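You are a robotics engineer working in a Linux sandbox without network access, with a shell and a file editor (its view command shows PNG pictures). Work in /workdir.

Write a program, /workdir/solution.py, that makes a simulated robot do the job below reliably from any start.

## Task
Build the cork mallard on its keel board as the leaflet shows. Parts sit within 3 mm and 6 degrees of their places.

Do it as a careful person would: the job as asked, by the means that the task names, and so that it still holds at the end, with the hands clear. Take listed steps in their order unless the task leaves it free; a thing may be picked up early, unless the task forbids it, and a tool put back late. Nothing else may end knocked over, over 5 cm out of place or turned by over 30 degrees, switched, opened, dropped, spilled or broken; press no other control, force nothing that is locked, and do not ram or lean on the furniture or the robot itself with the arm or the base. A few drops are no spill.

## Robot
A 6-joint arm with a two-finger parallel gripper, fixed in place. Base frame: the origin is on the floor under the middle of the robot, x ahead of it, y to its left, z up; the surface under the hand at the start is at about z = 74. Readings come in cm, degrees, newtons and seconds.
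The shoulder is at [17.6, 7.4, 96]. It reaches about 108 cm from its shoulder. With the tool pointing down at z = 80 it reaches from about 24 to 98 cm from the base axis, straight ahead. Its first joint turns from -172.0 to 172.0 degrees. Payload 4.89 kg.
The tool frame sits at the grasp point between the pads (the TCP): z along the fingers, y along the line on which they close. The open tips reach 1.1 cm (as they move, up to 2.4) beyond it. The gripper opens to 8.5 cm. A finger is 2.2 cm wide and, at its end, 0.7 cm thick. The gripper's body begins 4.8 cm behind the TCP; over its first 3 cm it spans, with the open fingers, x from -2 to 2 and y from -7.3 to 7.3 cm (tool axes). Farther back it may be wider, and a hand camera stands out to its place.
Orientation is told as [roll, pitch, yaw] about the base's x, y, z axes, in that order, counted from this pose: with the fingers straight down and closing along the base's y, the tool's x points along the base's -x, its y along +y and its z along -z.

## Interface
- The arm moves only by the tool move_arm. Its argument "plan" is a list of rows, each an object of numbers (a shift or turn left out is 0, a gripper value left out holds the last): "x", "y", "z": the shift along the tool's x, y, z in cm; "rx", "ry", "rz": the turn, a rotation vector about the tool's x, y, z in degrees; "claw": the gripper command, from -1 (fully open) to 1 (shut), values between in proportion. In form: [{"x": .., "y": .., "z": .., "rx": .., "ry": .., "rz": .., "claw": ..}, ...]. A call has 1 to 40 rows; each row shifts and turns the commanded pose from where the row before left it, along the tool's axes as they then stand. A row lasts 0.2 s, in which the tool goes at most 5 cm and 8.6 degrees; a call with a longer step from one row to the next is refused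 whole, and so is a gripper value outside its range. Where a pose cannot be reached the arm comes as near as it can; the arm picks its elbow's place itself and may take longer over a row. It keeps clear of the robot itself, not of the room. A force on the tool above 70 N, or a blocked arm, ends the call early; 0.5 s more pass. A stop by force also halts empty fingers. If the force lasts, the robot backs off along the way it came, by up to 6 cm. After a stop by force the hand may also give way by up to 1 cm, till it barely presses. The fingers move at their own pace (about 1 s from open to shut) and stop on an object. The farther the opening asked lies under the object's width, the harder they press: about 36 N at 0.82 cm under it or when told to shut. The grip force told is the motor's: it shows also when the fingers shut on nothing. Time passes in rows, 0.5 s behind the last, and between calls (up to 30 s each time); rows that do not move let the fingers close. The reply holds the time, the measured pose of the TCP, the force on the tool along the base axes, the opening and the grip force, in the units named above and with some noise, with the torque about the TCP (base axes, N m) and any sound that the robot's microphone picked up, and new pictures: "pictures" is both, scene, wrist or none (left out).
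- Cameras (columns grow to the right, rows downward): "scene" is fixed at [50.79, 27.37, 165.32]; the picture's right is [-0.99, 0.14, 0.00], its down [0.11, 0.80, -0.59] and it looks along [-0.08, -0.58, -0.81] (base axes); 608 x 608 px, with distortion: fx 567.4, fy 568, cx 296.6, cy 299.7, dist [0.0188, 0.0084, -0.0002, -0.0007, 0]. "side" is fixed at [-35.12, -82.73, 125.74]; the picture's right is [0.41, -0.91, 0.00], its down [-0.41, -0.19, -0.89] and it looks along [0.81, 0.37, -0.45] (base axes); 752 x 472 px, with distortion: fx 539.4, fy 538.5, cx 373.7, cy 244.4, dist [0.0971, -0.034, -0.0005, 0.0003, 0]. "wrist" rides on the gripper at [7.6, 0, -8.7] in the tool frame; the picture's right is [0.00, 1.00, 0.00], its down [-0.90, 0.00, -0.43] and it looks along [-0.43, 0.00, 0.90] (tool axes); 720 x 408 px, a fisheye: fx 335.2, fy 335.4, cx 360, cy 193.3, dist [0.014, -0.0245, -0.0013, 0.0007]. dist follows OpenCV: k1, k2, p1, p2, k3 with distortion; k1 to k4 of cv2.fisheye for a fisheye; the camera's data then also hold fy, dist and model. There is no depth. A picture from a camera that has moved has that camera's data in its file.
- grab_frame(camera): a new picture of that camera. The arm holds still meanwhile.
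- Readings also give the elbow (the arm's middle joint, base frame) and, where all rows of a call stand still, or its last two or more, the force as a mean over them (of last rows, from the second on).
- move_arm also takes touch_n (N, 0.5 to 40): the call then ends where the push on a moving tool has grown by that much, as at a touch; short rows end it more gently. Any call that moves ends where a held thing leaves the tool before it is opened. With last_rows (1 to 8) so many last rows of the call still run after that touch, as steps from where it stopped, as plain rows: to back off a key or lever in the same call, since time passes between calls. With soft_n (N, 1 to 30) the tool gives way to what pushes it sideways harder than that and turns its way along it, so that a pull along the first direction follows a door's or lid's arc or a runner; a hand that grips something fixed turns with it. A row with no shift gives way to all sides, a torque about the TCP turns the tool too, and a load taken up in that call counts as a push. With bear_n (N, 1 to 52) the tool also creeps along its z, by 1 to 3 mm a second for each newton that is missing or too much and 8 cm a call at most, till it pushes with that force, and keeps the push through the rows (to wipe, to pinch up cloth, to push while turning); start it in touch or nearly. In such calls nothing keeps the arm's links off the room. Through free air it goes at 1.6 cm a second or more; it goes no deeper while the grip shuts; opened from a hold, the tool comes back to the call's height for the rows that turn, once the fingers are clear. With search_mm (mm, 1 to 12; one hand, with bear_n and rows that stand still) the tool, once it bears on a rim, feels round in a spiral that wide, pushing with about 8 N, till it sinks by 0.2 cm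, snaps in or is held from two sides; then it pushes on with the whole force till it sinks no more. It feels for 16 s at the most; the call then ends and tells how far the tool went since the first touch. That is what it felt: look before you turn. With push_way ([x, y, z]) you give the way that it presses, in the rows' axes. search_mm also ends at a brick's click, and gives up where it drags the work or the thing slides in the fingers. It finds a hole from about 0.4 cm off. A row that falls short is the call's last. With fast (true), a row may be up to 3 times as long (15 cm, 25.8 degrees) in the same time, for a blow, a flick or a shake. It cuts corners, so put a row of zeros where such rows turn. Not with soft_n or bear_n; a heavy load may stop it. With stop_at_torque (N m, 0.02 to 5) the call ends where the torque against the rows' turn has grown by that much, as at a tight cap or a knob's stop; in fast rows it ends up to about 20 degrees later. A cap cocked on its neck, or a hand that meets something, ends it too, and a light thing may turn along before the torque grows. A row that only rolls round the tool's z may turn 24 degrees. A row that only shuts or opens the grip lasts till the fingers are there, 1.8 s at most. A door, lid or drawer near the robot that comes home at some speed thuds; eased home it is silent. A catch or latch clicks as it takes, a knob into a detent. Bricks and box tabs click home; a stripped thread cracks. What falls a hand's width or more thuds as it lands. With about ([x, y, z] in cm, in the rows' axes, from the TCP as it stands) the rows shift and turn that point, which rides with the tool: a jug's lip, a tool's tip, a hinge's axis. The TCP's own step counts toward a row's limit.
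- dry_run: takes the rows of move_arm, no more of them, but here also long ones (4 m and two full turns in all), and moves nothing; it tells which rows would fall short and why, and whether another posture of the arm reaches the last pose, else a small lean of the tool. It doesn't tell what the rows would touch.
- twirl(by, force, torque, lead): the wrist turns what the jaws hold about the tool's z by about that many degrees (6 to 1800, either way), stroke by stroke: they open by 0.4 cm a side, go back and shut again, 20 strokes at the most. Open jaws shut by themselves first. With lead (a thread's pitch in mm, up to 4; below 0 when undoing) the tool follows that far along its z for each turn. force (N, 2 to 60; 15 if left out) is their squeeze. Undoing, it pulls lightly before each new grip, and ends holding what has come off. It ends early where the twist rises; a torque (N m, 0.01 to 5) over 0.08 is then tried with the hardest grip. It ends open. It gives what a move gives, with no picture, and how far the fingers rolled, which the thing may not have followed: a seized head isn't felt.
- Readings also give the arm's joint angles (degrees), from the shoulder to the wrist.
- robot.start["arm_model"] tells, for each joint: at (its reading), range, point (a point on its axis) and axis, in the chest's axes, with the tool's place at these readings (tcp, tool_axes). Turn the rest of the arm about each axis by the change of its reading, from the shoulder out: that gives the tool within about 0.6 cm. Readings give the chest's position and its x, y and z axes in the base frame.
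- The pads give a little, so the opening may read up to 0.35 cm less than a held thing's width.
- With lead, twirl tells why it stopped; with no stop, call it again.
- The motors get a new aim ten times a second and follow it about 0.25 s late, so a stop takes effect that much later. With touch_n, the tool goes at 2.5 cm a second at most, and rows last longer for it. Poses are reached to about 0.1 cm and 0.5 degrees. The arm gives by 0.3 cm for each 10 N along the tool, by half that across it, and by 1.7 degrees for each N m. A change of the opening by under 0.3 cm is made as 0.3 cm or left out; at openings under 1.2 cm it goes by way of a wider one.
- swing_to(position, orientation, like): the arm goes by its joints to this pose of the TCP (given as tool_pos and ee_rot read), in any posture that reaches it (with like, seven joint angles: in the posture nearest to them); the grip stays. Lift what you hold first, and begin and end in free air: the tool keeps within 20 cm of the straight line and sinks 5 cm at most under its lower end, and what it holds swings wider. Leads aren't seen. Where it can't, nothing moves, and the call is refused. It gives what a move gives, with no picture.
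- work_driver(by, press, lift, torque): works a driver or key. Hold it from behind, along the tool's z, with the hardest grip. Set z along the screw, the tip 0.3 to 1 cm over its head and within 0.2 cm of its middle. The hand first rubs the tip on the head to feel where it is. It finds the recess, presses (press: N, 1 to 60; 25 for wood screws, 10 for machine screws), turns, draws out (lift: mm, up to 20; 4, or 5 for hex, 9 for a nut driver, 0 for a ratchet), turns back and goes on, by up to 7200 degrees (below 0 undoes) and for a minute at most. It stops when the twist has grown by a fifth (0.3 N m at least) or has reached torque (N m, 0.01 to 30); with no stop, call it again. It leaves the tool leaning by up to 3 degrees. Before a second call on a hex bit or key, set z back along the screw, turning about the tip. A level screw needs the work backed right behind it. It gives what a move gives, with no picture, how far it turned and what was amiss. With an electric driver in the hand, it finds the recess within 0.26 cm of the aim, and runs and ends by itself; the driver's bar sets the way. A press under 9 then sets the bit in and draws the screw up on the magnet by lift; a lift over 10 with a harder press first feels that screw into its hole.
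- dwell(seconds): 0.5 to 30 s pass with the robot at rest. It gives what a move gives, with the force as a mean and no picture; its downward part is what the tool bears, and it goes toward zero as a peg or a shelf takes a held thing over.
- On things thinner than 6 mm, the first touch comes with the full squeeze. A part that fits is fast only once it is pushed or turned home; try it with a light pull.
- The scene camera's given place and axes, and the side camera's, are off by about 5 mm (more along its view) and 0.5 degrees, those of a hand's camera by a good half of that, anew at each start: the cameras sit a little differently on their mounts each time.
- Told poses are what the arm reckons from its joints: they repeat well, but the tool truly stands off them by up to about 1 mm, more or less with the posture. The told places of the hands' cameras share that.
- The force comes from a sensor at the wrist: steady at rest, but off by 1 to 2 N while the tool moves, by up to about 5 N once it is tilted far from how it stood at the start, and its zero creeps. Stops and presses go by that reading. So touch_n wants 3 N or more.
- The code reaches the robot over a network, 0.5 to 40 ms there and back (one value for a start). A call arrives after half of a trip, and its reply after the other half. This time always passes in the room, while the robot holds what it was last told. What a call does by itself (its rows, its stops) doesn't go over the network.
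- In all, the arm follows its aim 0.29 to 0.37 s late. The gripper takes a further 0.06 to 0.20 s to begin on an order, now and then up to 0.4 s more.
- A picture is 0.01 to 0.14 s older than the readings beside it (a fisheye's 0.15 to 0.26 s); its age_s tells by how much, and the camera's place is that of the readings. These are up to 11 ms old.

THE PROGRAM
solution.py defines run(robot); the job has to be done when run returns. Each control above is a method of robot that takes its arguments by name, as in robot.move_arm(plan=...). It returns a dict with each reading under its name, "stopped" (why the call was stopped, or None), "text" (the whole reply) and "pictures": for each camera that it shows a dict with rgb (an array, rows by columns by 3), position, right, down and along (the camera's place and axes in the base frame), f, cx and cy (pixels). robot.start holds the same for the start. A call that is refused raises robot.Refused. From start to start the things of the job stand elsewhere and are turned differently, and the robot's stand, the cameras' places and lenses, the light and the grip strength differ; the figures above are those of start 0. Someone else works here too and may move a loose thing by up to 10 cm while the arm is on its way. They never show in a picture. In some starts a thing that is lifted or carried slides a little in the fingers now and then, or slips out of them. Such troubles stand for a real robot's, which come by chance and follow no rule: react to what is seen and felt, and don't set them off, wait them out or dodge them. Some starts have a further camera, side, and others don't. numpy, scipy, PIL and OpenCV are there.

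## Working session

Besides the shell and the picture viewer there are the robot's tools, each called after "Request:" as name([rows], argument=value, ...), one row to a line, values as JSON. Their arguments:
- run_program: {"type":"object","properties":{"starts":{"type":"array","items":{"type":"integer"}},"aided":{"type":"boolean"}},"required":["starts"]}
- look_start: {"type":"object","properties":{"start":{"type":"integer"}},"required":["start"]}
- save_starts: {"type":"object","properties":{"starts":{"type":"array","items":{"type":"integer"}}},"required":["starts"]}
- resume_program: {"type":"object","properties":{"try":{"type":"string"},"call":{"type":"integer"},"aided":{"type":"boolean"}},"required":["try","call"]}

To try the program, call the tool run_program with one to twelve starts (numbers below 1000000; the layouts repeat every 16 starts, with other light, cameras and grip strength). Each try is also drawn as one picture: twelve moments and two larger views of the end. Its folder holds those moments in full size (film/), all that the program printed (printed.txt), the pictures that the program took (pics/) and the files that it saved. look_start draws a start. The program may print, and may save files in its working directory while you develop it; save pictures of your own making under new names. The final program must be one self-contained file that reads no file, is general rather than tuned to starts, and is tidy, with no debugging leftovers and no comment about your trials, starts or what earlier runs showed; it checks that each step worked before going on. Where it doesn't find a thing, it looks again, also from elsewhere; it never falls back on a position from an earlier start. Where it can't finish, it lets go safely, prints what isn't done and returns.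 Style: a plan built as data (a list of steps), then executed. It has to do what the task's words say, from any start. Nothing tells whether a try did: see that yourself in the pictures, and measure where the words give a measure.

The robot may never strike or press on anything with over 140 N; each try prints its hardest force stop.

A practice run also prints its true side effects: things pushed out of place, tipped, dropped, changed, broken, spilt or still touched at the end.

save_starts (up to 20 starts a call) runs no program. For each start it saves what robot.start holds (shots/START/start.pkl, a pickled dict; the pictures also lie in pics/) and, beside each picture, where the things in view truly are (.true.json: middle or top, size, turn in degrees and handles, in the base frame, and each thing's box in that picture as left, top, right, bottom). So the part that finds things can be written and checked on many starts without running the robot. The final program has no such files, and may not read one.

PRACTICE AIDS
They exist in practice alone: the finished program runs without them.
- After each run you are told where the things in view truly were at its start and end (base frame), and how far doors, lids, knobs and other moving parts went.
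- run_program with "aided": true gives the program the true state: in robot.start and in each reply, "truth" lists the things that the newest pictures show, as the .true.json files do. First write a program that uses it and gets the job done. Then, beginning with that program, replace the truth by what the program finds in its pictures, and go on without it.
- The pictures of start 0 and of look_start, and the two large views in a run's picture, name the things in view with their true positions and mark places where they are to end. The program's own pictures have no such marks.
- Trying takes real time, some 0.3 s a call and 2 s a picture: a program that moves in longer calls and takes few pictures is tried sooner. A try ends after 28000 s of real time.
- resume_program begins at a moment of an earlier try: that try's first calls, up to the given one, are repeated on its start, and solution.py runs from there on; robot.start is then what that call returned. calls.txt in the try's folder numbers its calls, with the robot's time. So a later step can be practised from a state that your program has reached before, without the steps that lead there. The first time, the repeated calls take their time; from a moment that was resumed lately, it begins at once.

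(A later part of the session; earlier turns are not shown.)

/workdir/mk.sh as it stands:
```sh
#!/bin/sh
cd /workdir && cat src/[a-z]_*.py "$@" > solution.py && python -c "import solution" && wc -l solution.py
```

View /workdir/v/m.png

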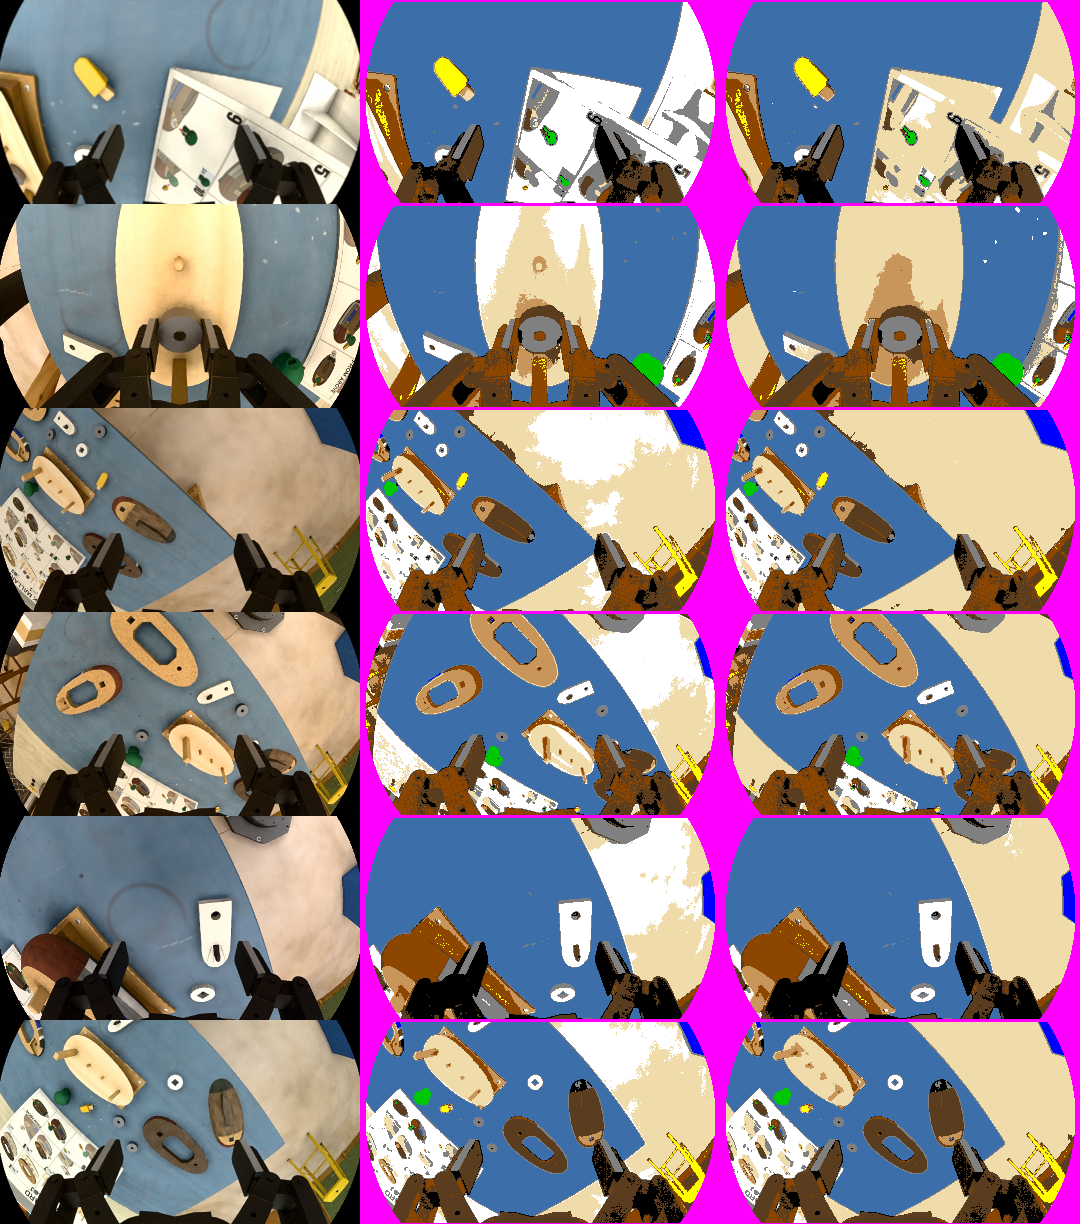

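```bash
cd /workdir && cp old/src_022/a_vision.py src/a_vision.py && ./mk.sh >/dev/null && python t18.py | sed 's/\(^[0-9]*\|[|][0-9]*\) \(none\|\[[^]]*\]\)/\1/g' && cat h1.py && grep -v "^      m" runs/022_start73/log.txt | grep -v "stock" | cut -c1-170 | head -150
```

```text
11 [ 78.8 -60.4] [ 78.9 -60.9] q0.40|12 [ 82.6 -66.3] [ 82.7 -66.1] q0.42
13 [ 79.5 -68.8] [ 79.4 -68.7] q0.52         |14 [ 70.4 -80.3] [ 70.7 -80.3] q0.59
15 [ 74.8 -66.3] [ 74.8 -67.3] q0.37|32 [ 77.2 -66.7] [ 77.1 -66.7] q0.50
33 [ 82.2 -67.9] [ 82.2 -67.8] q0.80|34 [ 75.  -74.4] [ 75.2 -74.3] q0.53
35 [ 90.3 -61.1] [ 89.7 -59.8] q0.58|36 [ 65.4 -88. ] [ 64.5 -89. ] q0.45
37 [ 80.7 -69.7] [ 80.9 -69.9] q0.52|38 [ 90.9 -67.5] [ 90.9 -67.5] q0.53
39 [ 78.2 -70.5] [ 77.3 -70.9] q0.49|40 [ 76.  -59.9] [ 76.  -60.1] q0.45
41 [ 78.1 -68.6] [ 78.3 -68.6] q0.59|42 [ 81.  -65.5] [ 81.6 -65.8] q0.45
43 [ 80.4 -58.2] [ 80.6 -58. ] q0.64|44 [ 83.4 -66.2] [ 83.4 -66.2] q0.64
45 [ 77.7 -70.1] [ 77.8 -70.4] q0.60|46 [ 69.9 -80.3] [ 70.1 -80.7] q0.44
47 [ 74.  -68.4] [ 74.  -68.5] q0.58|52 [ 64.4 -90.2] [ 65.4 -89. ] q0.35
53 [ 81.  -69.7] [ 81.  -69.6] q0.68|54 [ 91.  -65.7] [ 91.1 -65.7] q0.66
55 [ 78.2 -70.1] [ 78.4 -70.1] q0.46|56 [ 76.  -59.5] [ 76.4 -59.9] q0.46
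57 [ 78.6 -68.4] [ 78.2 -69.2] q0.58|58 [ 82.9 -65.6] [ 82.9 -65.7] q0.59
59 [ 79.3 -59. ] [ 79.4 -59.2] q0.56|60 [ 83.8 -66. ] [ 83.8 -66.1] q0.63
61 [ 78.9 -70.2] [ 79.1 -70.5] q0.45|62 [ 70.2 -79.9] [ 70.5 -80.5] q0.52
63 [ 74.  -68.2] [ 74.1 -68. ] q0.50|64 [ 76.5 -66.5] [ 76.6 -66.7] q0.60
65 [ 82.  -68.1] [ 81.9 -68.1] q0.56|66 [ 74.8 -74.4] [ 74.8 -74.5] q0.46
67 [ 90.2 -58.4] [ 89.4 -59. ] q0.44|69 [ 79.7 -70.4] [ 80.  -71.4] q0.49
73 [ 77.7 -68.7] [ 78.3 -69.1] q0.42|75 [ 80.3 -59.3] [ 80.2 -58.9] q0.51
from load import *
ims=[]
for f in sys.argv[1:]:
    kind,V,mount,b,cells=load_free('runs/'+f+'.pkl')
    t=time.time();H=Hunt(kind,V,mount,b);t1=time.time()-t;r=H.search(cells)
    print(f,kind.name,f'{t1:.1f} {time.time()-t:.1f}s')
    for a in r[:4]:
        g,ar=H.evidence(a.place[None]);print(f'   q{a.quality:.2f} g{g[0]:.0f}/{ar[0]:.0f} {a.middle} yaw{yaw_of(a.place):.0f} tilt{a.tilt:.0f} low{a.heights.min()-b.top:.1f}')
    for v,g in zip(V,H.gains):
        ims+=[overlay(v,mount,r[:1],1,H.known),cv2.cvtColor(np.clip(128+127*g,0,255).astype(np.uint8),cv2.COLOR_GRAY2BGR)]
mont(ims[:6],2,'v/m.png',1)
    search leaflet views=1 0.2s ['q0.43 [  68.63 -110.63   87.59] yaw-136 tilt0', 'q0.29 [ 96.14 -54.27  87.59] yaw-178 tilt0', 'q0.21 [ 79.92 -60.3   87.59] yaw-159 tilt
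    search keel board views=1 0.2s ['q0.87 [ 49.62 -54.71  82.17] yaw-135 tilt0', 'q0.19 [102.99 -59.34  82.17] yaw94 tilt0', 'q0.06 [79.98  3.61 82.17] yaw-94 tilt0'] 
    refine leaflet q0.00 colour0.00 mid[0. 0. 0.] [-0. -0.  0.] [0. 0. 0.] o1
    keel [ 49.74 -54.97  78.07] [  -0.    -0.  -134.9] 0.95 [ 0.18  0.1  -0.   -0.31  0.16  0.1 ]
    keel [ 49.74 -54.96  78.17] [  -0.   -0. -135.] 0.94 [ 0.14  0.19 -0.11 -0.2   0.24  0.24]
    refine leaflet q0.09 colour0.08 mid[ 0.   -0.14  0.  ] [ 0.05 -0.14  0.  ] [0.  0.  0.4] o2
    fitting_grasp 0.2s cost0.00 lean0 [ 65.19 -47.11  76.54] grip [-0.    0.    2.57] [ 0. -0. -0.]
    fitting_grasp 0.2s cost0.00 lean0 [ 65.19 -47.11  76.54] grip [-0.    0.    2.57] [ 0. -0. -0.]
    fitting_grasp 0.0s cost0.00 lean0 [ 31.96 -47.86  76.47] grip [-4.9  0.   2.5] [  0.  -0. 180.]
    fitting_grasp 0.1s cost0.00 lean0 [ 41.03 -43.52  76.43] grip [0.   0.   2.46] [ -0.  -0. -90.]
    fitting_grasp 0.0s cost0.00 lean0 [ 46.75 -78.76  78.83] grip [ 1.   -0.    4.86] [  0.  -0. 180.]
    fitting_grasp 0.0s cost0.00 lean0 [ 63.07 -65.05  76.56] grip [ 1.6  -0.    2.71] [  0.  -0. 180.]
== ballast weight cpu 14
    fitting_grasp 0.3s cost0.00 lean0 [ 65.19 -47.11  76.54] grip [-0.    0.    2.57] [ 0. -0. -0.]
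    search ballast weight views=1 0.0s ['q0.83 [ 65.21 -47.1   74.66] yaw-31 tilt0'] [3]
    refine ballast weight q0.83 colour0.87 mid[18.9  -5.38 -4.2 ] [18.9  -5.38 -4.2 ] [ 0.   0.  -2.2] o4
    fitting_grasp 0.3s cost0.00 lean0 [ 65.21 -47.1   76.54] grip [0.   0.   2.57] [ 0. -0. 90.]
    gauge s0.86/0.87 change [-0.01 -0.11 -0.  ] [-0.   0.  -0.5] bias [-0.   -0.02  0.04] [ 0.1 -0.   0. ] o5
DROP ballast weight row 33/35 at [ 48.04 -56.66  83.99] keel-frame [2.4  0.   5.82]
ballast weight: it slipped from the fingers
== ballast weight cpu 16
    refine ballast weight q0.79 colour0.94 mid[0.08 0.03 0.  ] [0.08 0.03 0.  ] [ 0.  0. -0.] o6
    refine ballast weight q0.76 colour0.95 mid[ 0.08  0.03 -0.06] [ 0.08  0.01 -0.06] [-0.8  0.2  0.3] o7
    HUNT1 ballast weight 2.7s low4.0 ['q0.77 [ 47.99 -56.73  78.81] yaw133 tilt4', 'q0.74 [ 47.99 -56.73  78.81] yaw-46 tilt4'] o8
ballast weight: in its place
== ballast weight cpu 22
    fitting_grasp 0.2s cost0.00 lean0 [ 43.55 -71.01  76.54] grip [0.   0.   2.57] [ 0. -0. -0.]
    search ballast weight views=1 0.0s ['q0.85 [ 43.55 -71.01  74.66] yaw1 tilt0'] [11]
    refine ballast weight q0.85 colour0.87 mid[-19.35   3.12  -4.2 ] [-19.35   3.12  -4.2 ] [ 0.   0.  -9.2] o12
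    fitting_grasp 0.2s cost0.00 lean0 [ 43.55 -71.01  76.54] grip [ 0.   -0.    2.57] [ 0. -0.  0.]
    gauge s0.89/0.89 change [-0.02 -0.07  0.  ] [-0.  -0.  -0.3] bias [-0.02  0.    0.03] [-0.  -0.1  0. ] o13
DROP ballast weight row 10/19 at [ 47.   -63.35  90.17] keel-frame [ 7.87  3.99 12.  ]
ballast weight: it slipped from the fingers
== ballast weight cpu 23
    refine ballast weight q0.00 colour0.00 mid[0.02 0.01 0.  ] [0.02 0.01 0.  ] [ 0.  0. -0.] o14
    refine ballast weight q0.00 colour0.00 mid[ 0.07 -0.   -0.2 ] [ 0.07 -0.   -0.2 ] [ 0.   0.1 -0. ] o15
    HUNT2 ballast weight 2.3s low3.7 ['q0.39 [ 70.91 -66.74  79.1 ] yaw-150 tilt31', 'q0.34 [ 70.52 -67.55  78.1 ] yaw-123 tilt30'] o16
    HUNT3 ballast weight 2.8s low2.7 ['q0.29 [ 70.89 -66.59  78.05] yaw172 tilt27', 'q0.28 [ 71.95 -68.21  75.73] yaw-177 tilt32'] o19
    refine ballast weight q0.00 colour0.00 mid[0.03 0.08 0.  ] [0.03 0.08 0.  ] [0. 0. 0.] o22
    refine ballast weight q0.00 colour0.00 mid[ 0.03  0.09 -0.08] [ 0.03  0.09 -0.08] [-0.   0.   0.1] o23
    HUNT4 ballast weight 2.7s low2.7 ['q0.26 [ 69.98 -66.93  78.38] yaw175 tilt50', 'q0.25 [ 70.21 -67.25  77.95] yaw67 tilt38'] o24
    refine ballast weight q0.00 colour0.00 mid[0.   0.02 0.  ] [0.   0.02 0.  ] [ 0.  0. -0.] o27
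    refine ballast weight q0.00 colour0.00 mid[-0.    0.01 -0.19] [-0.    0.01 -0.19] [0. 0. 0.] o28
    HUNT5 ballast weight 2.2s low3.2 ['q0.51 [ 47.32 -63.06  78.83] yaw-17 tilt43', 'q0.50 [ 47.28 -63.52  78.57] yaw18 tilt90'] o29
    HUNT6 ballast weight 2.8s low4.2 ['q0.85 [ 47.28 -63.06  78.87] yaw19 tilt1', 'q0.81 [ 47.28 -63.06  78.87] yaw178 tilt1'] o32
    fitting_grasp 0.4s cost0.09 lean1 [ 47.28 -63.08  80.75] grip [ 0.   -0.    2.57] [ -0.  -0. -30.]
    measu s0.70/0.70 change [-0.08 -0.09  0.  ] [ 0.6 -0.4  0.5] seat [-6.69 -8.6   0.  ] [-0.1 -0.2  3.7] o35
    gauge s0.70/0.70 change [-0.08 -0.09  0.  ] [ 0.6 -0.4  0.5] bias [0. 0. 0.] [0. 0. 0.] o36
    measu s0.82/0.82 change [ 0.03 -0.    0.02] [ 0.1  0.3 -0. ] seat [-0.08 -0.02  3.08] [-0.1  0.3 -0.2] o37
    measu s0.81/0.81 change [ 0.02 -0.03 -0.04] [ 0.1  0.2 -0. ] seat [-0.02 -0.04  1.3 ] [0.1 0.3 0.1] o38
    measu s0.80/0.80 change [-0.02  0.01 -0.01] [ 0.1  0.1 -0. ] seat [ 0.02 -0.   -0.  ] [0.  0.4 0.1] o39
    refine ballast weight q0.79 colour0.85 mid[-0.   -0.01  0.  ] [-0.   -0.01  0.  ] [ 0.   0.  -0.2] o40
    refine ballast weight q0.79 colour0.85 mid[-0.   -0.01 -0.  ] [-0.   -0.01 -0.  ] [-0.  -0.  -0.5] o41
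ballast weight: in its place
== tan cork ring cpu 50
    fitting_grasp 0.0s cost0.00 lean0 [ 18.18 -70.94  76.64] grip [0.   4.2  2.67] [  0.  -0. 180.]
    search tan cork ring views=1 0.2s ['q0.22 [ 15.46 -68.74  74.87] yaw45 tilt0', 'q0.08 [  5.17 -68.73  74.87] yaw-135 tilt0'] [42]
    refine tan cork ring q0.81 colour0.79 mid[ 33.7  -15.19  -4.2 ] [ 33.7  -15.19  -4.2 ] [ 0.  0. -0.] o43
    fitting_grasp 0.0s cost0.00 lean0 [ 18.14 -71.02  76.64] grip [-0.    4.2   2.67] [  0.  -0. 180.]
    gauge s0.93/0.96 change [-0.   -0.06 -0.  ] [ 0.1 -0.   0.3] bias [ 0.   -0.   -0.02] [ 0.2 -0.1  0. ] o44
DROP tan cork ring row 19/23 at [ 46.94 -56.12  90.37] keel-frame [ 2.79 -1.16 12.2 ]
tan cork ring: it slipped from the fingers
== tan cork ring cpu 51
    refine tan cork ring q0.11 colour0.55 mid[0.06 0.05 0.  ] [0.06 0.05 0.  ] [0.  0.  0.3] o45
    refine tan cork ring q0.15 colour0.56 mid[ 0.1   0.19 -0.33] [ 0.08  0.18 -0.32] [-0.3  1.1  1.3] o46
    HUNT7 tan cork ring 3.1s low-0.1 ['q0.88 [ 43.63 -50.89  77.65] yaw-130 tilt35', 'q0.40 [ 43.8  -51.08  77.28] yaw-130 tilt161'] o47
    HUNT8 tan cork ring 2.6s low-0.1 ['q0.90 [ 43.63 -50.88  77.66] yaw-130 tilt35', 'q0.42 [ 43.74 -50.72  77.59] yaw51 tilt36'] o50
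    fitting_grasp 0.3s cost4.59 lean35 [ 45.77 -52.14  81.48] grip [-0.    4.2   2.67] [  0.   0. 180.]
    measu s0.94/0.94 change [-0.02 -0.07 -0.03] [0.  0.2 0.4] seat [ 1.18 -6.68 -1.2 ] [34.8 -1.9  5.1] o53
    gauge s0.94/0.94 change [-0.02 -0.07 -0.03] [0.  0.2 0.4] bias [0. 0. 0.] [0. 0. 0.] o54
    measu s0.91/0.91 change [ 0.01  0.   -0.02] [ 1.3 -0.1  0.4] seat [0.09 0.02 9.79] [ 1.5  0.1 -0.4] o55
    measu s0.92/0.92 change [ 0.03 -0.01  0.01] [ 0.1 -0.   0. ] seat [ 0.02 -0.01  7.97] [ 0.4 -0.4  0.1] o56
    measu s0.89/0.89 change [-0.01  0.    0.  ] [0.1 0.  0. ] seat [0.02 0.04 5.55] [ 0.4 -0.4  0.1] o57
    measu s0.96/0.96 change [-0.01  0.02 -0.04] [ 0.  -0.2 -0.1] seat [0.02 0.06 0.01] [ 0.1 -0.1  0.1] o58
    refine tan cork ring q0.67 colour0.50 mid[0.04 0.05 0.  ] [0.04 0.05 0.  ] [0.  0.  0.1] o59
    refine tan cork ring q0.67 colour0.50 mid[ 0.03  0.05 -0.02] [ 0.03  0.05 -0.02] [-0.2 -0.1  0.1] o60
tan cork ring: in its place
== dark cork ring cpu 62
    fitting_grasp 0.0s cost0.00 lean0 [ 79.57 -40.45  76.64] grip [0.5  4.2  2.67] [  0.  -0. 180.]
    search dark cork ring views=1 0.2s ['q0.82 [ 78.91 -36.37  74.85] yaw-166 tilt0', 'q0.05 [ 71.28 -31.64  74.85] yaw-65 tilt0'] [61]
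    refine dark cork ring q0.82 colour0.82 mid[-33.98   7.48  -5.95] [-33.95   7.58  -5.95] [  0.    0.  -31.2] o62
    fitting_grasp 0.0s cost0.00 lean0 [ 79.62 -40.53  76.64] grip [0.5  4.2  2.67] [  0.  -0. 180.]
    gauge s0.85/0.95 change [ 0.01 -0.21  0.  ] [0.  0.  0.3] bias [ 0.   -0.03 -0.06] [-0.  -0.2  0.1] o63
DROP dark cork ring row 10/21 at [ 70.86 -41.43  90.38] keel-frame [-24.51   5.36  12.21]
dark cork ring: it slipped from the fingers
== dark cork ring cpu 63
    refine dark cork ring q0.05 colour0.02 mid[ 0.09 -0.11  0.  ] [ 0.09 -0.1   0.  ] [ 0.   0.  -0.3] o64
    refine dark cork ring q0.06 colour0.02 mid[ 0.11 -0.32 -0.46] [ 0.09 -0.37 -0.45] [-3.7  1.6 -1.8] o65
    HUNT9 dark cork ring 1.7s low-0.1 ['q0.89 [ 71.86 -41.55  74.72] yaw-171 tilt0', 'q0.78 [ 71.95 -41.54  74.56] yaw-171 tilt180'] o66
    fitting_grasp 0.0s cost0.02 lean0 [ 72.2  -45.74  76.52] grip [0.5  4.2  2.67] [  0.   0. 180.]
    search dark cork ring views=1 0.1s ['q0.80 [ 71.87 -41.54  74.85] yaw-171 tilt0'] [69]
    refine dark cork ring q0.80 colour0.82 mid[-25.34   6.15  -5.95] [-25.3    6.27  -5.95] [  0.   0. -36.] o70
    fitting_grasp 0.0s cost0.00 lean0 [ 72.23 -45.74  76.64] grip [0.5  4.2  2.67] [  0.  -0. 180.]
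    gauge s0.87/0.95 change [-0.01 -0.01  0.  ] [0.  0.1 0.2] bias [ 0.   -0.02 -0.06] [ 0.  -0.2  0. ] o71
    measu s0.80/0.80 change [ 0.04 -0.02  0.01] [-0.2 -0.1 -0.1] seat [ 0.06 -0.04  8.13] [-0.2  0.2 -0.4] o72
    measu s0.77/0.77 change [0.03 0.   0.01] [ 0. -0.  0.] seat [0.01 0.   6.25] [-0.2  0.2  0.1] o73
    measu s0.74/0.74 change [-0.05  0.    0.04] [-0.1 -0.  -0. ] seat [0.   0.   3.76] [-0.4 -0.3 -0.3] o74
    measu s0.71/0.71 change [ 0.01  0.   -0.02] [ 0.   0.2 -0. ] seat [-0.02  0.    0.06] [-0.4 -0.2 -0.3] o75
    refine dark cork ring q0.56 colour0.58 mid[ 0.05 -0.    0.  ] [0.05 0.   0.  ] [ 0.   0.  -0.3] o76
    refine dark cork ring q0.56 colour0.58 mid[ 0.02  0.   -0.02] [ 0.02 -0.   -0.02] [-0.4 -0.1 -0.3] o77
dark cork ring: in its place
== notched cork ring cpu 73
    fitting_grasp 0.0s cost2.33 lean16 [ 40.35 -90.1   76.69] grip [ 0.96 -4.05  2.72] [ 25.1  -0.  178.2]
    search notched cork ring views=1 0.1s ['q0.74 [ 37.69 -93.45  74.85] yaw130 tilt0'] [78]
    refine notched cork ring q0.74 colour0.77 mid[35.55 18.7  -7.68] [35.74 18.87 -7.68] [ -0.   -0.  -94.7] o79
    fitting_grasp 0.0s cost2.33 lean16 [ 40.27 -90.22  76.69] grip [ 0.96 -4.05  2.72] [ 25.1  -0.  178.2]
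    gauge s0.85/0.91 change [-0.02 -0.02  0.01] [-0.   0.  -0.2] bias [-0.    0.   -0.03] [-0.2 -0.1  0. ] o80
DROP notched cork ring row 20/25 at [ 48.16 -60.66  90.25] keel-frame [ 5.14  2.91 12.08]
notched cork ring: it slipped from the fingers
== notched cork ring cpu 74
    refine notched cork ring q0.13 colour0.15 mid[-0.08  0.04  0.  ] [-0.08  0.04  0.  ] [ 0.   0.  -0.4] o81
    refine notched cork ring q0.13 colour0.15 mid[-0.02 -0.02 -0.01] [-0.03  0.01 -0.01] [ 1.5  0.3 -0.5] o82
    HUNT10 notched cork ring 1.7s low-0.3 ['q0.82 [ 54.86 -68.73  75.66] yaw-148 tilt174', 'q0.46 [ 55.07 -68.66  75.89] yaw26 tilt171'] o83
    HUNT11 notched cork ring 2.6s low-0.2 ['q0.81 [ 54.84 -68.65  75.79] yaw-148 tilt174', 'q0.46 [ 55.   -68.57  75.71] yaw32 tilt176'] o86
    fitting_grasp 0.0s None 
    fetching_grasp 1.1s cost15.49 lean40 [ 58.42 -71.12  77.23] grip [-1.69 -4.05 -0.19] [   0. -135.    0.]
    measu s0.90/0.90 change [ 0.06 -0.15 -0.11] [0.2 0.6 1.1] bias [0. 0. 0.] [0. 0. 0.] o89
    gauge s0.90/0.90 change [ 0.06 -0.15 -0.11] [0.2 0.6 1.1] bias [0. 0. 0.] [0. 0. 0.] o90
    landing 0.4s cost12.22 lean61 [ 32.11 -89.7   88.24] 
notched cork ring: it had to be laid ready first
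== notched cork ring cpu 88
    refine notched cork ring q0.10 colour0.10 mid[-0.11 -0.03  0.  ] [-0.11 -0.03  0.  ] [0.  0.  0.4] o91
    refine notched cork ring q0.11 colour0.11 mid[-0.11 -0.01 -0.12] [-0.1  -0.01 -0.13] [ 0.2 -0.6  0.2] o92
    HUNT12 notched cork ring 3.4s low-0.2 ['q0.75 [ 40.6  -75.61  78.09] yaw-105 tilt162', 'q0.45 [ 40.8  -74.97  77.91] yaw-107 tilt168'] o93
    HUNT13 notched cork ring 2.5s low-0.3 ['q0.85 [ 40.59 -75.62  78.08] yaw-105 tilt161', 'q0.41 [ 40.63 -75.49  78.05] yaw75 tilt162'] o96
    fitting_grasp 0.0s None 
    fetching_grasp 1.2s cost14.59 lean28 [ 37.15 -73.28  80.01] grip [-1.69  4.05 -0.19] [   0. -135.    0.]
    measu s0.88/0.88 change [ 0.04 -0.1  -0.13] [-0.5  0.4 -0.7] bias [0. 0. 0.] [0. 0. 0.] o99
    gauge s0.88/0.88 change [ 0.04 -0.1  -0.13] [-0.5  0.4 -0.7] bias [0. 0. 0.] [0. 0. 0.] o100
    landing 0.3s cost11.71 lean60 [ 30.86 -69.14  88.22] 
notched cork ring: it had to be laid ready first
== notched cork ring cpu 102
    refine notched cork ring q0.11 colour0.06 mid[-0.14 -0.03  0.  ] [-0.14 -0.03  0.  ] [ 0.   0.  -0.1] o101
    refine notched cork ring q0.12 colour0.07 mid[-0.09 -0.02 -0.04] [-0.08 -0.02 -0.05] [ 0.3 -0.6 -0.2] o102
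    HUNT14 notched cork ring 1.4s low-0.1 ['q0.83 [ 40.13 -83.04  74.77] yaw130 tilt179', 'q0.47 [ 40.13 -83.03  75.  ] yaw-45 tilt178'] o103
    HUNT15 notched cork ring 1.7s low-0.1 ['q0.83 [ 40.13 -83.01  74.76] yaw130 tilt180', 'q0.44 [ 40.23 -83.11  74.73] yaw-51 tilt177'] o106
    fitting_grasp 0.0s None 
    fetching_grasp 0.3s cost18.44 lean54 [ 40.55 -77.21  76.39] grip [ 4.37  4.03 -0.73] [160.4  -0.   81.7]
    measu s0.89/0.89 change [-0.13 -0.08 -0.2 ] [-1.9  0.   0.3] bias [0. 0. 0.] [0. 0. 0.] o109
    gauge s0.89/0.89 change [-0.13 -0.08 -0.2 ] [-1.9  0.   0.3] bias [0. 0. 0.] [0. 0. 0.] o110
    landing 0.3s cost10.07 lean51 [ 33.9  -85.62  89.78] 
notched cork ring: it had to be laid ready first
== notched cork ring cpu 109
    refine notched cork ring q0.09 colour0.08 mid[-0.02 -0.24  0.  ] [-0.02 -0.25  0.  ] [0.  0.  2.2] o111
    refine notched cork ring q0.08 colour0.07 mid[-0.   -0.23 -0.03] [-0.   -0.24 -0.03] [-0.5 -0.1  2.4] o112
    HUNT16 notched cork ring 3.8s low-1.8 ['q0.25 [ 38.88 -62.96  75.91] yaw168 tilt163', 'q0.23 [ 39.39 -65.55  80.42] yaw-7 tilt114'] o113
    refine notched cork ring q0.09 colour0.11 mid[ 0.02 -0.06  0.  ] [ 0.02 -0.06  0.  ] [ 0.   0.  -0.3] o116
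    refine notched cork ring q0.13 colour0.13 mid[-0.18 -0.   -0.56] [-0.15 -0.1  -0.56] [-6.3 -2.  -1.7] o117
    HUNT17 notched cork ring 3.6s low-0.2 ['q0.51 [ 39.35 -66.01  79.03] yaw171 tilt105', 'q0.43 [ 39.2  -65.83  79.29] yaw173 tilt105'] o118
    HUNT18 notched cork ring 4.2s low-0.1 ['q0.69 [ 39.26 -66.06  79.1 ] yaw171 tilt105', 'q0.54 [ 39.1  -66.03  79.09] yaw-10 tilt105'] o121
```

```bash
cd /workdir && python unused.py; ./mk.sh dev.py
```

```text
long []
2278 solution.py
```

Request:
run_program(starts=[76,77,78,79,80,81,82,83,84,85,86,87])

```text
start 76: the program ran to its end; ended at 496 s after 250 calls; force stops 0; side effects: none; picture: runs/023_start76/film.png
truly, at the start (base frame, cm): ballast weight middle [56.1, -62.5, 74.7], turned 0.0 degrees; ballast weight middle [47.8, -34.9, 74.7], turned -109.0 degrees; tan cork ring middle [30.8, -57.5, 74.9], turned -137.0 degrees; dark cork ring middle [86.0, -20.5, 74.9], turned -138.0 degrees; notched cork ring middle [43.0, -78.9, 74.9], turned 110.0 degrees; tail board middle [43.2, -42.9, 75.5], turned 115.0 degrees; cork back middle [69.7, -14.3, 75.8], turned 63.0 degrees; neck collar middle [60.1, -28.6, 74.4], turned -45.0 degrees; mallard head middle [62.7, -65.4, 76.9], turned 65.0 degrees; bill middle [97.0, -34.7, 74.9], turned 7.0 degrees; keel board middle [60.1, -44.5, 80.9], turned -135.0 degrees
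truly, at the end (base frame, cm): ballast weight middle [62.2, -42.6, 78.9], turned 60.0 degrees; ballast weight middle [58.6, -46.0, 78.9], turned 56.0 degrees; tan cork ring middle [60.1, -44.5, 79.1], turned -135.0 degrees; dark cork ring middle [60.2, -44.5, 80.8], turned -135.0 degrees; notched cork ring middle [60.2, -44.5, 82.5], turned -135.0 degrees; tail board middle [68.1, -36.6, 83.9], turned -135.0 degrees; cork back middle [60.2, -44.5, 85.2], turned -135.0 degrees; neck collar middle [54.6, -50.0, 84.7], turned -135.0 degrees; mallard head middle [54.3, -50.5, 88.1], turned -135.0 degrees; bill middle [51.4, -53.3, 88.6], turned -135.0 degrees; keel board middle [60.1, -44.5, 80.9], turned -135.0 degrees; leaflet middle [83.7, -65.8, 87.3], turned -132.0 degrees
The mallard is built.

start 77: the program ran to its end; ended at 500 s after 263 calls; force stops 0; side effects: none; picture: runs/023_start77/film.png
truly, at the start (base frame, cm): ballast weight middle [53.1, -38.9, 74.7], turned -44.0 degrees; ballast weight middle [58.9, -67.9, 74.7], turned -159.0 degrees; tan cork ring middle [23.7, -58.3, 74.9], turned -137.0 degrees; dark cork ring middle [87.2, -29.4, 74.9], turned 70.0 degrees; notched cork ring middle [34.4, -78.7, 74.9], turned -49.0 degrees; tail board middle [41.2, -39.5, 75.5], turned -91.0 degrees; cork back middle [72.3, -18.7, 75.8], turned 40.0 degrees; neck collar middle [58.2, -29.7, 74.4], turned -133.0 degrees; mallard head middle [53.4, -84.7, 76.9], turned 147.0 degrees; bill middle [71.4, -50.2, 74.9], turned 78.0 degrees
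truly, at the end (base frame, cm): ballast weight middle [55.1, -49.5, 78.9], turned -120.0 degrees; ballast weight middle [58.7, -46.1, 78.9], turned -154.0 degrees; tan cork ring middle [56.6, -48.0, 79.1], turned -135.0 degrees; dark cork ring middle [56.6, -48.0, 80.8], turned -135.0 degrees; notched cork ring middle [56.6, -48.0, 82.5], turned -135.0 degrees; tail board middle [64.6, -40.1, 83.9], turned -135.0 degrees; cork back middle [56.6, -48.0, 85.2], turned -135.0 degrees; neck collar middle [51.1, -53.6, 84.7], turned -136.0 degrees; mallard head middle [50.7, -54.0, 88.1], turned -135.0 degrees; bill middle [47.8, -56.8, 88.6], turned -135.0 degrees; keel board middle [56.6, -48.0, 80.9], turned -135.0 degrees; leaflet middle [79.1, -69.9, 87.3], turned -133.0 degrees
The mallard is built.

start 78: the program ran to its end; ended at 516 s after 275 calls; force stops 0; side effects: none; picture: runs/023_start78/film.png
truly, at the start (base frame, cm): ballast weight middle [40.8, -44.2, 74.7], turned 156.0 degrees; ballast weight middle [26.9, -47.3, 74.7], turned -46.0 degrees; tan cork ring middle [12.4, -72.5, 74.9], turned -150.0 degrees; dark cork ring middle [85.0, -47.1, 74.9], turned -53.0 degrees; notched cork ring middle [27.1, -85.8, 74.9], turned -131.0 degrees; tail board middle [30.5, -53.5, 75.5], turned -156.0 degrees; cork back middle [57.4, -23.7, 75.8], turned -130.0 degrees; neck collar middle [44.8, -37.4, 74.4], turned -174.0 degrees; mallard head middle [57.8, -69.5, 76.9], turned 103.0 degrees; bill middle [71.2, -51.4, 74.9], turned -49.0 degrees; keel board middle [49.5, -55.1, 80.9], turned -135.0 degrees
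truly, at the end (base frame, cm): ballast weight middle [48.0, -56.6, 78.9], turned -32.0 degrees; ballast weight middle [51.6, -53.1, 78.9], turned -44.0 degrees; tan cork ring middle [49.5, -55.1, 79.1], turned -135.0 degrees; dark cork ring middle [49.5, -55.1, 80.8], turned -135.0 degrees; notched cork ring middle [49.6, -55.1, 82.5], turned -135.0 degrees; tail board middle [57.6, -47.1, 83.9], turned -135.0 degrees; cork back middle [49.5, -55.1, 85.2], turned -135.0 degrees; neck collar middle [44.0, -60.6, 84.7], turned -135.0 degrees; mallard head middle [43.6, -61.1, 88.1], turned -135.0 degrees; bill middle [40.7, -63.9, 88.6], turned -135.0 degrees; keel board middle [49.5, -55.1, 80.9], turned -135.0 degrees; leaflet middle [70.7, -80.3, 87.3], turned -130.0 degrees
The mallard is built.

start 79: the program ran to its end; ended at 572 s after 303 calls; force stops 0; side effects: none; picture: runs/023_start79/film.png
truly, at the start (base frame, cm): ballast weight middle [48.8, -35.5, 74.7], turned 42.0 degrees; ballast weight middle [69.2, -36.4, 74.7], turned -124.0 degrees; tan cork ring middle [17.1, -62.5, 74.9], turned -140.0 degrees; dark cork ring middle [84.8, -28.9, 74.9], turned 117.0 degrees; notched cork ring middle [36.9, -79.8, 74.9], turned 149.0 degrees; tail board middle [36.4, -43.4, 75.5], turned -26.0 degrees; cork back middle [59.6, -15.1, 75.8], turned 45.0 degrees; neck collar middle [73.8, -44.2, 74.4], turned 18.0 degrees; mallard head middle [43.1, -63.0, 76.9], turned 0.0 degrees; bill middle [64.5, -29.1, 74.9], turned -163.0 degrees; keel board middle [53.0, -44.5, 80.9], turned -135.0 degrees
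truly, at the end (base frame, cm): ballast weight middle [51.6, -46.0, 78.9], turned -34.0 degrees; ballast weight middle [55.1, -42.5, 78.9], turned -126.0 degrees; tan cork ring middle [53.0, -44.5, 79.1], turned -135.0 degrees; dark cork ring middle [53.1, -44.6, 80.8], turned -135.0 degrees; notched cork ring middle [53.1, -44.5, 82.5], turned -135.0 degrees; tail board middle [61.1, -36.6, 83.9], turned -134.0 degrees; cork back middle [53.1, -44.6, 85.2], turned -135.0 degrees; neck collar middle [47.6, -50.0, 84.7], turned 46.0 degrees; mallard head middle [47.2, -50.5, 88.1], turned -135.0 degrees; bill middle [44.2, -53.3, 88.6], turned -135.0 degrees; keel board middle [53.1, -44.5, 80.9], turned -135.0 degrees; leaflet middle [75.4, -67.3, 87.3], turned -139.0 degrees
The mallard is built.

start 80: the program ran to its end; ended at 475 s after 253 calls; force stops 0; side effects: none; picture: runs/023_start80/film.png
truly, at the start (base frame, cm): ballast weight middle [62.9, -28.4, 74.7], turned -105.0 degrees; ballast weight middle [37.1, -39.1, 74.7], turned 10.0 degrees; tan cork ring middle [17.7, -57.4, 74.9], turned -135.0 degrees; dark cork ring middle [79.8, -26.0, 74.9], turned -133.0 degrees; notched cork ring middle [33.2, -72.1, 74.9], turned 154.0 degrees; tail board middle [47.0, -31.1, 75.5], turned -7.0 degrees; cork back middle [64.0, -13.1, 75.8], turned -127.0 degrees; neck collar middle [71.0, -42.5, 74.4], turned 29.0 degrees; mallard head middle [68.5, -50.8, 76.9], turned 54.0 degrees; bill middle [55.8, -62.7, 74.9], turned -140.0 degrees; keel board middle [53.0, -44.5, 80.9], turned -135.0 degrees
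truly, at the end (base frame, cm): ballast weight middle [55.1, -42.5, 78.9], turned -115.0 degrees; ballast weight middle [51.6, -46.1, 78.9], turned -170.0 degrees; tan cork ring middle [53.1, -44.5, 79.1], turned -135.0 degrees; dark cork ring middle [53.1, -44.5, 80.8], turned -135.0 degrees; notched cork ring middle [53.1, -44.5, 82.5], turned -135.0 degrees; tail board middle [61.1, -36.6, 83.9], turned -135.0 degrees; cork back middle [53.1, -44.5, 85.2], turned -135.0 degrees; neck collar middle [47.5, -50.0, 84.7], turned 45.0 degrees; mallard head middle [47.2, -50.6, 88.1], turned -136.0 degrees; bill middle [44.2, -53.3, 88.6], turned -136.0 degrees; keel board middle [53.1, -44.5, 80.9], turned -135.0 degrees; leaflet middle [76.7, -66.6, 87.3], turned -139.0 degrees
The mallard is built.

start 81: the program ran to its end; ended at 515 s after 271 calls; force stops 0; side effects: none; picture: runs/023_start81/film.png
truly, at the start (base frame, cm): ballast weight middle [81.6, -41.8, 74.7], turned 101.0 degrees; ballast weight middle [72.5, -44.8, 74.7], turned 148.0 degrees; tan cork ring middle [27.1, -61.5, 74.9], turned -135.0 degrees; dark cork ring middle [81.8, -27.4, 74.9], turned -137.0 degrees; notched cork ring middle [38.3, -78.0, 74.9], turned -148.0 degrees; tail board middle [44.2, -41.0, 75.5], turned 120.0 degrees; cork back middle [71.1, -13.3, 75.8], turned 17.0 degrees; neck collar middle [61.3, -28.1, 74.4], turned 136.0 degrees; mallard head middle [63.4, -61.9, 76.9], turned 66.0 degrees; bill middle [68.3, -55.2, 74.9], turned -78.0 degrees; keel board middle [56.6, -48.1, 80.9], turned -135.0 degrees
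truly, at the end (base frame, cm): ballast weight middle [58.7, -46.0, 78.9], turned 102.0 degrees; ballast weight middle [55.0, -49.5, 78.9], turned -28.0 degrees; tan cork ring middle [56.6, -48.0, 79.1], turned -135.0 degrees; dark cork ring middle [56.5, -48.1, 80.8], turned -135.0 degrees; notched cork ring middle [56.6, -48.0, 82.5], turned -135.0 degrees; tail board middle [64.6, -40.1, 83.9], turned -135.0 degrees; cork back middle [56.6, -48.0, 85.2], turned -135.0 degrees; neck collar middle [51.1, -53.5, 84.7], turned 136.0 degrees; mallard head middle [50.7, -54.0, 88.1], turned -135.0 degrees; bill middle [47.7, -56.8, 88.6], turned -136.0 degrees; keel board middle [56.6, -48.0, 80.9], turned -135.0 degrees; leaflet middle [82.5, -68.1, 87.3], turned -138.0 degrees
The mallard is built.

start 82: the program ran to its end; ended at 493 s after 264 calls; force stops 0; side effects: none; picture: runs/023_start82/film.png
truly, at the start (base frame, cm): ballast weight middle [43.7, -63.4, 74.7], turned -137.0 degrees; ballast weight middle [39.5, -56.5, 74.7], turned 44.0 degrees; tan cork ring middle [21.2, -64.6, 74.9], turned -132.0 degrees; dark cork ring middle [86.0, -34.6, 74.9], turned 122.0 degrees; notched cork ring middle [30.7, -77.7, 74.9], turned -133.0 degrees; tail board middle [44.0, -42.4, 75.5], turned -19.0 degrees; cork back middle [68.7, -18.2, 75.8], turned -128.0 degrees; neck collar middle [65.7, -56.3, 74.4], turned 130.0 degrees; mallard head middle [51.2, -68.2, 76.9], turned 171.0 degrees; bill middle [74.8, -48.5, 74.9], turned 97.0 degrees
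truly, at the end (base frame, cm): ballast weight middle [55.1, -49.6, 78.9], turned 77.0 degrees; ballast weight middle [58.6, -46.0, 78.9], turned 47.0 degrees; tan cork ring middle [56.6, -48.0, 79.1], turned -135.0 degrees; dark cork ring middle [56.6, -48.0, 80.8], turned -135.0 degrees; notched cork ring middle [56.6, -48.0, 82.5], turned -135.0 degrees; tail board middle [64.6, -40.0, 83.9], turned -135.0 degrees; cork back middle [56.6, -48.0, 85.2], turned -135.0 degrees; neck collar middle [51.2, -53.6, 84.7], turned 45.0 degrees; mallard head middle [50.8, -54.1, 88.1], turned -135.0 degrees; bill middle [47.9, -56.9, 88.6], turned -135.0 degrees; keel board middle [56.6, -48.0, 80.9], turned -135.0 degrees; leaflet middle [75.1, -74.4, 87.3], turned -133.0 degrees
The mallard is built.

start 83: the program ran to its end; ended at 523 s after 256 calls; force stops 0; side effects: none; picture: runs/023_start83/film.png
truly, at the start (base frame, cm): ballast weight middle [43.7, -47.0, 74.7], turned -104.0 degrees; ballast weight middle [68.7, -51.8, 74.7], turned 109.0 degrees; tan cork ring middle [25.9, -59.8, 74.9], turned -126.0 degrees; dark cork ring middle [84.6, -24.8, 74.9], turned -127.0 degrees; notched cork ring middle [38.3, -68.7, 74.9], turned -136.0 degrees; tail board middle [46.3, -31.5, 75.5], turned 38.0 degrees; cork back middle [74.8, -12.2, 75.8], turned -137.0 degrees; neck collar middle [75.2, -46.5, 74.4], turned 107.0 degrees; mallard head middle [55.7, -67.9, 76.9], turned -7.0 degrees; bill middle [89.7, -37.7, 74.9], turned -9.0 degrees; keel board middle [60.1, -44.5, 80.9], turned -135.0 degrees
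truly, at the end (base frame, cm): ballast weight middle [62.1, -42.5, 78.9], turned -116.0 degrees; ballast weight middle [58.6, -46.0, 78.9], turned -144.0 degrees; tan cork ring middle [60.1, -44.5, 79.1], turned -135.0 degrees; dark cork ring middle [60.2, -44.5, 80.8], turned -135.0 degrees; notched cork ring middle [60.2, -44.5, 82.5], turned -135.0 degrees; tail board middle [68.1, -36.6, 83.9], turned -135.0 degrees; cork back middle [60.2, -44.5, 85.2], turned -135.0 degrees; neck collar middle [54.7, -50.0, 84.7], turned 45.0 degrees; mallard head middle [54.3, -50.6, 88.1], turned -135.0 degrees; bill middle [51.5, -53.4, 88.6], turned -135.0 degrees; keel board middle [60.2, -44.5, 80.9], turned -135.0 degrees; leaflet middle [89.7, -59.8, 87.3], turned -134.0 degrees
The mallard is built.

start 84: the program ran to its end; ended at 513 s after 257 calls; force stops 0; side effects: none; picture: runs/023_start84/film.png
truly, at the start (base frame, cm): ballast weight middle [48.7, -36.9, 74.7], turned 160.0 degrees; ballast weight middle [48.4, -49.4, 74.7], turned 169.0 degrees; tan cork ring middle [20.0, -69.9, 74.9], turned -133.0 degrees; dark cork ring middle [72.6, -37.8, 74.9], turned -136.0 degrees; notched cork ring middle [32.3, -86.6, 74.9], turned 50.0 degrees; tail board middle [41.7, -56.1, 75.5], turned -129.0 degrees; cork back middle [62.3, -22.6, 75.8], turned 64.0 degrees; neck collar middle [70.0, -61.4, 74.4], turned -126.0 degrees; mallard head middle [51.3, -74.9, 76.9], turned 80.0 degrees; bill middle [64.8, -67.9, 74.9], turned -116.0 degrees
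truly, at the end (base frame, cm): ballast weight middle [55.0, -56.6, 78.9], turned 169.0 degrees; ballast weight middle [51.5, -60.2, 78.9], turned 87.0 degrees; tan cork ring middle [53.0, -58.6, 79.1], turned -135.0 degrees; dark cork ring middle [53.0, -58.6, 80.8], turned -135.0 degrees; notched cork ring middle [53.1, -58.7, 82.5], turned -135.0 degrees; tail board middle [61.1, -50.7, 83.9], turned -135.0 degrees; cork back middle [53.0, -58.7, 85.2], turned -135.0 degrees; neck collar middle [47.6, -64.2, 84.7], turned -135.0 degrees; mallard head middle [47.2, -64.7, 88.1], turned -135.0 degrees; bill middle [44.3, -67.5, 88.6], turned -135.0 degrees; keel board middle [53.1, -58.7, 80.9], turned -135.0 degrees; leaflet middle [64.9, -89.1, 87.3], turned -133.0 degrees
The mallard is built.

start 85: the program ran to its end; ended at 556 s after 289 calls; force stops 0; side effects: none; picture: runs/023_start85/film.png
truly, at the start (base frame, cm): ballast weight middle [67.0, -61.4, 74.7], turned 57.0 degrees; ballast weight middle [48.4, -32.8, 74.7], turned -177.0 degrees; tan cork ring middle [24.7, -61.3, 74.9], turned -134.0 degrees; dark cork ring middle [83.3, -27.8, 74.9], turned -127.0 degrees; notched cork ring middle [40.9, -72.3, 74.9], turned -144.0 degrees; tail board middle [40.1, -45.6, 75.5], turned 152.0 degrees; cork back middle [71.9, -16.6, 75.8], turned -141.0 degrees; neck collar middle [47.4, -42.6, 74.4], turned 126.0 degrees; mallard head middle [57.4, -85.4, 76.9], turned -2.0 degrees; bill middle [70.2, -48.5, 74.9], turned 68.0 degrees
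truly, at the end (base frame, cm): ballast weight middle [55.0, -49.5, 78.9], turned 62.0 degrees; ballast weight middle [58.6, -46.0, 78.9], turned 114.0 degrees; tan cork ring middle [56.5, -48.0, 79.1], turned -135.0 degrees; dark cork ring middle [56.5, -48.1, 80.8], turned -135.0 degrees; notched cork ring middle [56.6, -48.1, 82.5], turned -135.0 degrees; tail board middle [64.6, -40.1, 83.9], turned -135.0 degrees; cork back middle [56.5, -48.1, 85.2], turned -135.0 degrees; neck collar middle [51.1, -53.5, 84.7], turned 45.0 degrees; mallard head middle [50.7, -54.0, 88.1], turned -135.0 degrees; bill middle [47.8, -56.9, 88.6], turned -135.0 degrees; keel board middle [56.6, -48.0, 80.9], turned -135.0 degrees; leaflet middle [80.9, -70.2, 87.3], turned -130.0 degrees
The mallard is built.

start 86: the program ran to its end; ended at 501 s after 257 calls; force stops 0; side effects: none; picture: runs/023_start86/film.png
truly, at the start (base frame, cm): ballast weight middle [69.3, -15.8, 74.7], turned 137.0 degrees; ballast weight middle [75.1, -60.7, 74.7], turned 177.0 degrees; tan cork ring middle [37.9, -58.6, 74.9], turned 39.0 degrees; dark cork ring middle [96.6, -25.0, 74.9], turned -153.0 degrees; notched cork ring middle [51.3, -81.4, 74.9], turned 1.0 degrees; tail board middle [54.4, -31.4, 75.5], turned -131.0 degrees; cork back middle [85.5, -5.7, 75.8], turned -126.0 degrees; neck collar middle [71.7, -24.7, 74.4], turned -145.0 degrees; mallard head middle [61.7, -65.0, 76.9], turned 117.0 degrees; bill middle [78.0, -47.6, 74.9], turned -119.0 degrees; keel board middle [67.2, -44.5, 80.9], turned -135.0 degrees
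truly, at the end (base frame, cm): ballast weight middle [69.2, -42.5, 78.9], turned 138.0 degrees; ballast weight middle [65.7, -46.1, 78.9], turned 58.0 degrees; tan cork ring middle [67.2, -44.5, 79.1], turned -135.0 degrees; dark cork ring middle [67.2, -44.5, 80.8], turned -135.0 degrees; notched cork ring middle [67.2, -44.6, 82.5], turned -135.0 degrees; tail board middle [75.2, -36.6, 83.9], turned -135.0 degrees; cork back middle [67.2, -44.6, 85.2], turned -135.0 degrees; neck collar middle [61.7, -50.0, 84.7], turned -136.0 degrees; mallard head middle [61.3, -50.5, 88.1], turned -135.0 degrees; bill middle [58.4, -53.3, 88.6], turned -135.0 degrees; keel board middle [67.2, -44.5, 80.9], turned -135.0 degrees; leaflet middle [90.4, -67.0, 87.3], turned -131.0 degrees
The mallard is built.

start 87: the program ran to its end; ended at 773 s after 370 calls; force stops 0; side effects: none; picture: runs/023_start87/film.png
truly, at the start (base frame, cm): ballast weight middle [61.7, -56.1, 74.7], turned 93.0 degrees; ballast weight middle [28.0, -45.2, 74.7], turned 35.0 degrees; tan cork ring middle [24.6, -61.6, 74.9], turned -134.0 degrees; dark cork ring middle [89.8, -30.5, 74.9], turned -47.0 degrees; notched cork ring middle [35.4, -70.5, 74.9], turned -131.0 degrees; tail board middle [39.8, -40.2, 75.5], turned 43.0 degrees; cork back middle [63.1, -23.9, 75.8], turned -133.0 degrees; neck collar middle [49.7, -36.6, 74.4], turned -164.0 degrees; mallard head middle [55.6, -68.2, 76.9], turned 114.0 degrees; bill middle [78.1, -42.8, 74.9], turned -21.0 degrees; keel board middle [56.6, -48.1, 80.9], turned -135.0 degrees
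truly, at the end (base frame, cm): ballast weight middle [55.1, -49.6, 78.9], turned 16.0 degrees; ballast weight middle [58.7, -46.1, 78.9], turned 37.0 degrees; tan cork ring middle [56.6, -48.1, 79.1], turned -135.0 degrees; dark cork ring middle [56.6, -48.0, 80.8], turned -135.0 degrees; notched cork ring middle [56.6, -48.0, 82.5], turned -135.0 degrees; tail board middle [64.6, -40.1, 83.9], turned -135.0 degrees; cork back middle [56.6, -48.1, 85.2], turned -135.0 degrees; neck collar middle [51.1, -53.5, 84.7], turned 135.0 degrees; mallard head middle [50.7, -54.0, 88.1], turned -135.0 degrees; bill middle [47.8, -56.9, 88.6], turned -135.0 degrees; keel board middle [56.6, -48.0, 80.9], turned -135.0 degrees; leaflet middle [78.3, -70.4, 87.3], turned -140.0 degrees
The mallard is built.
```

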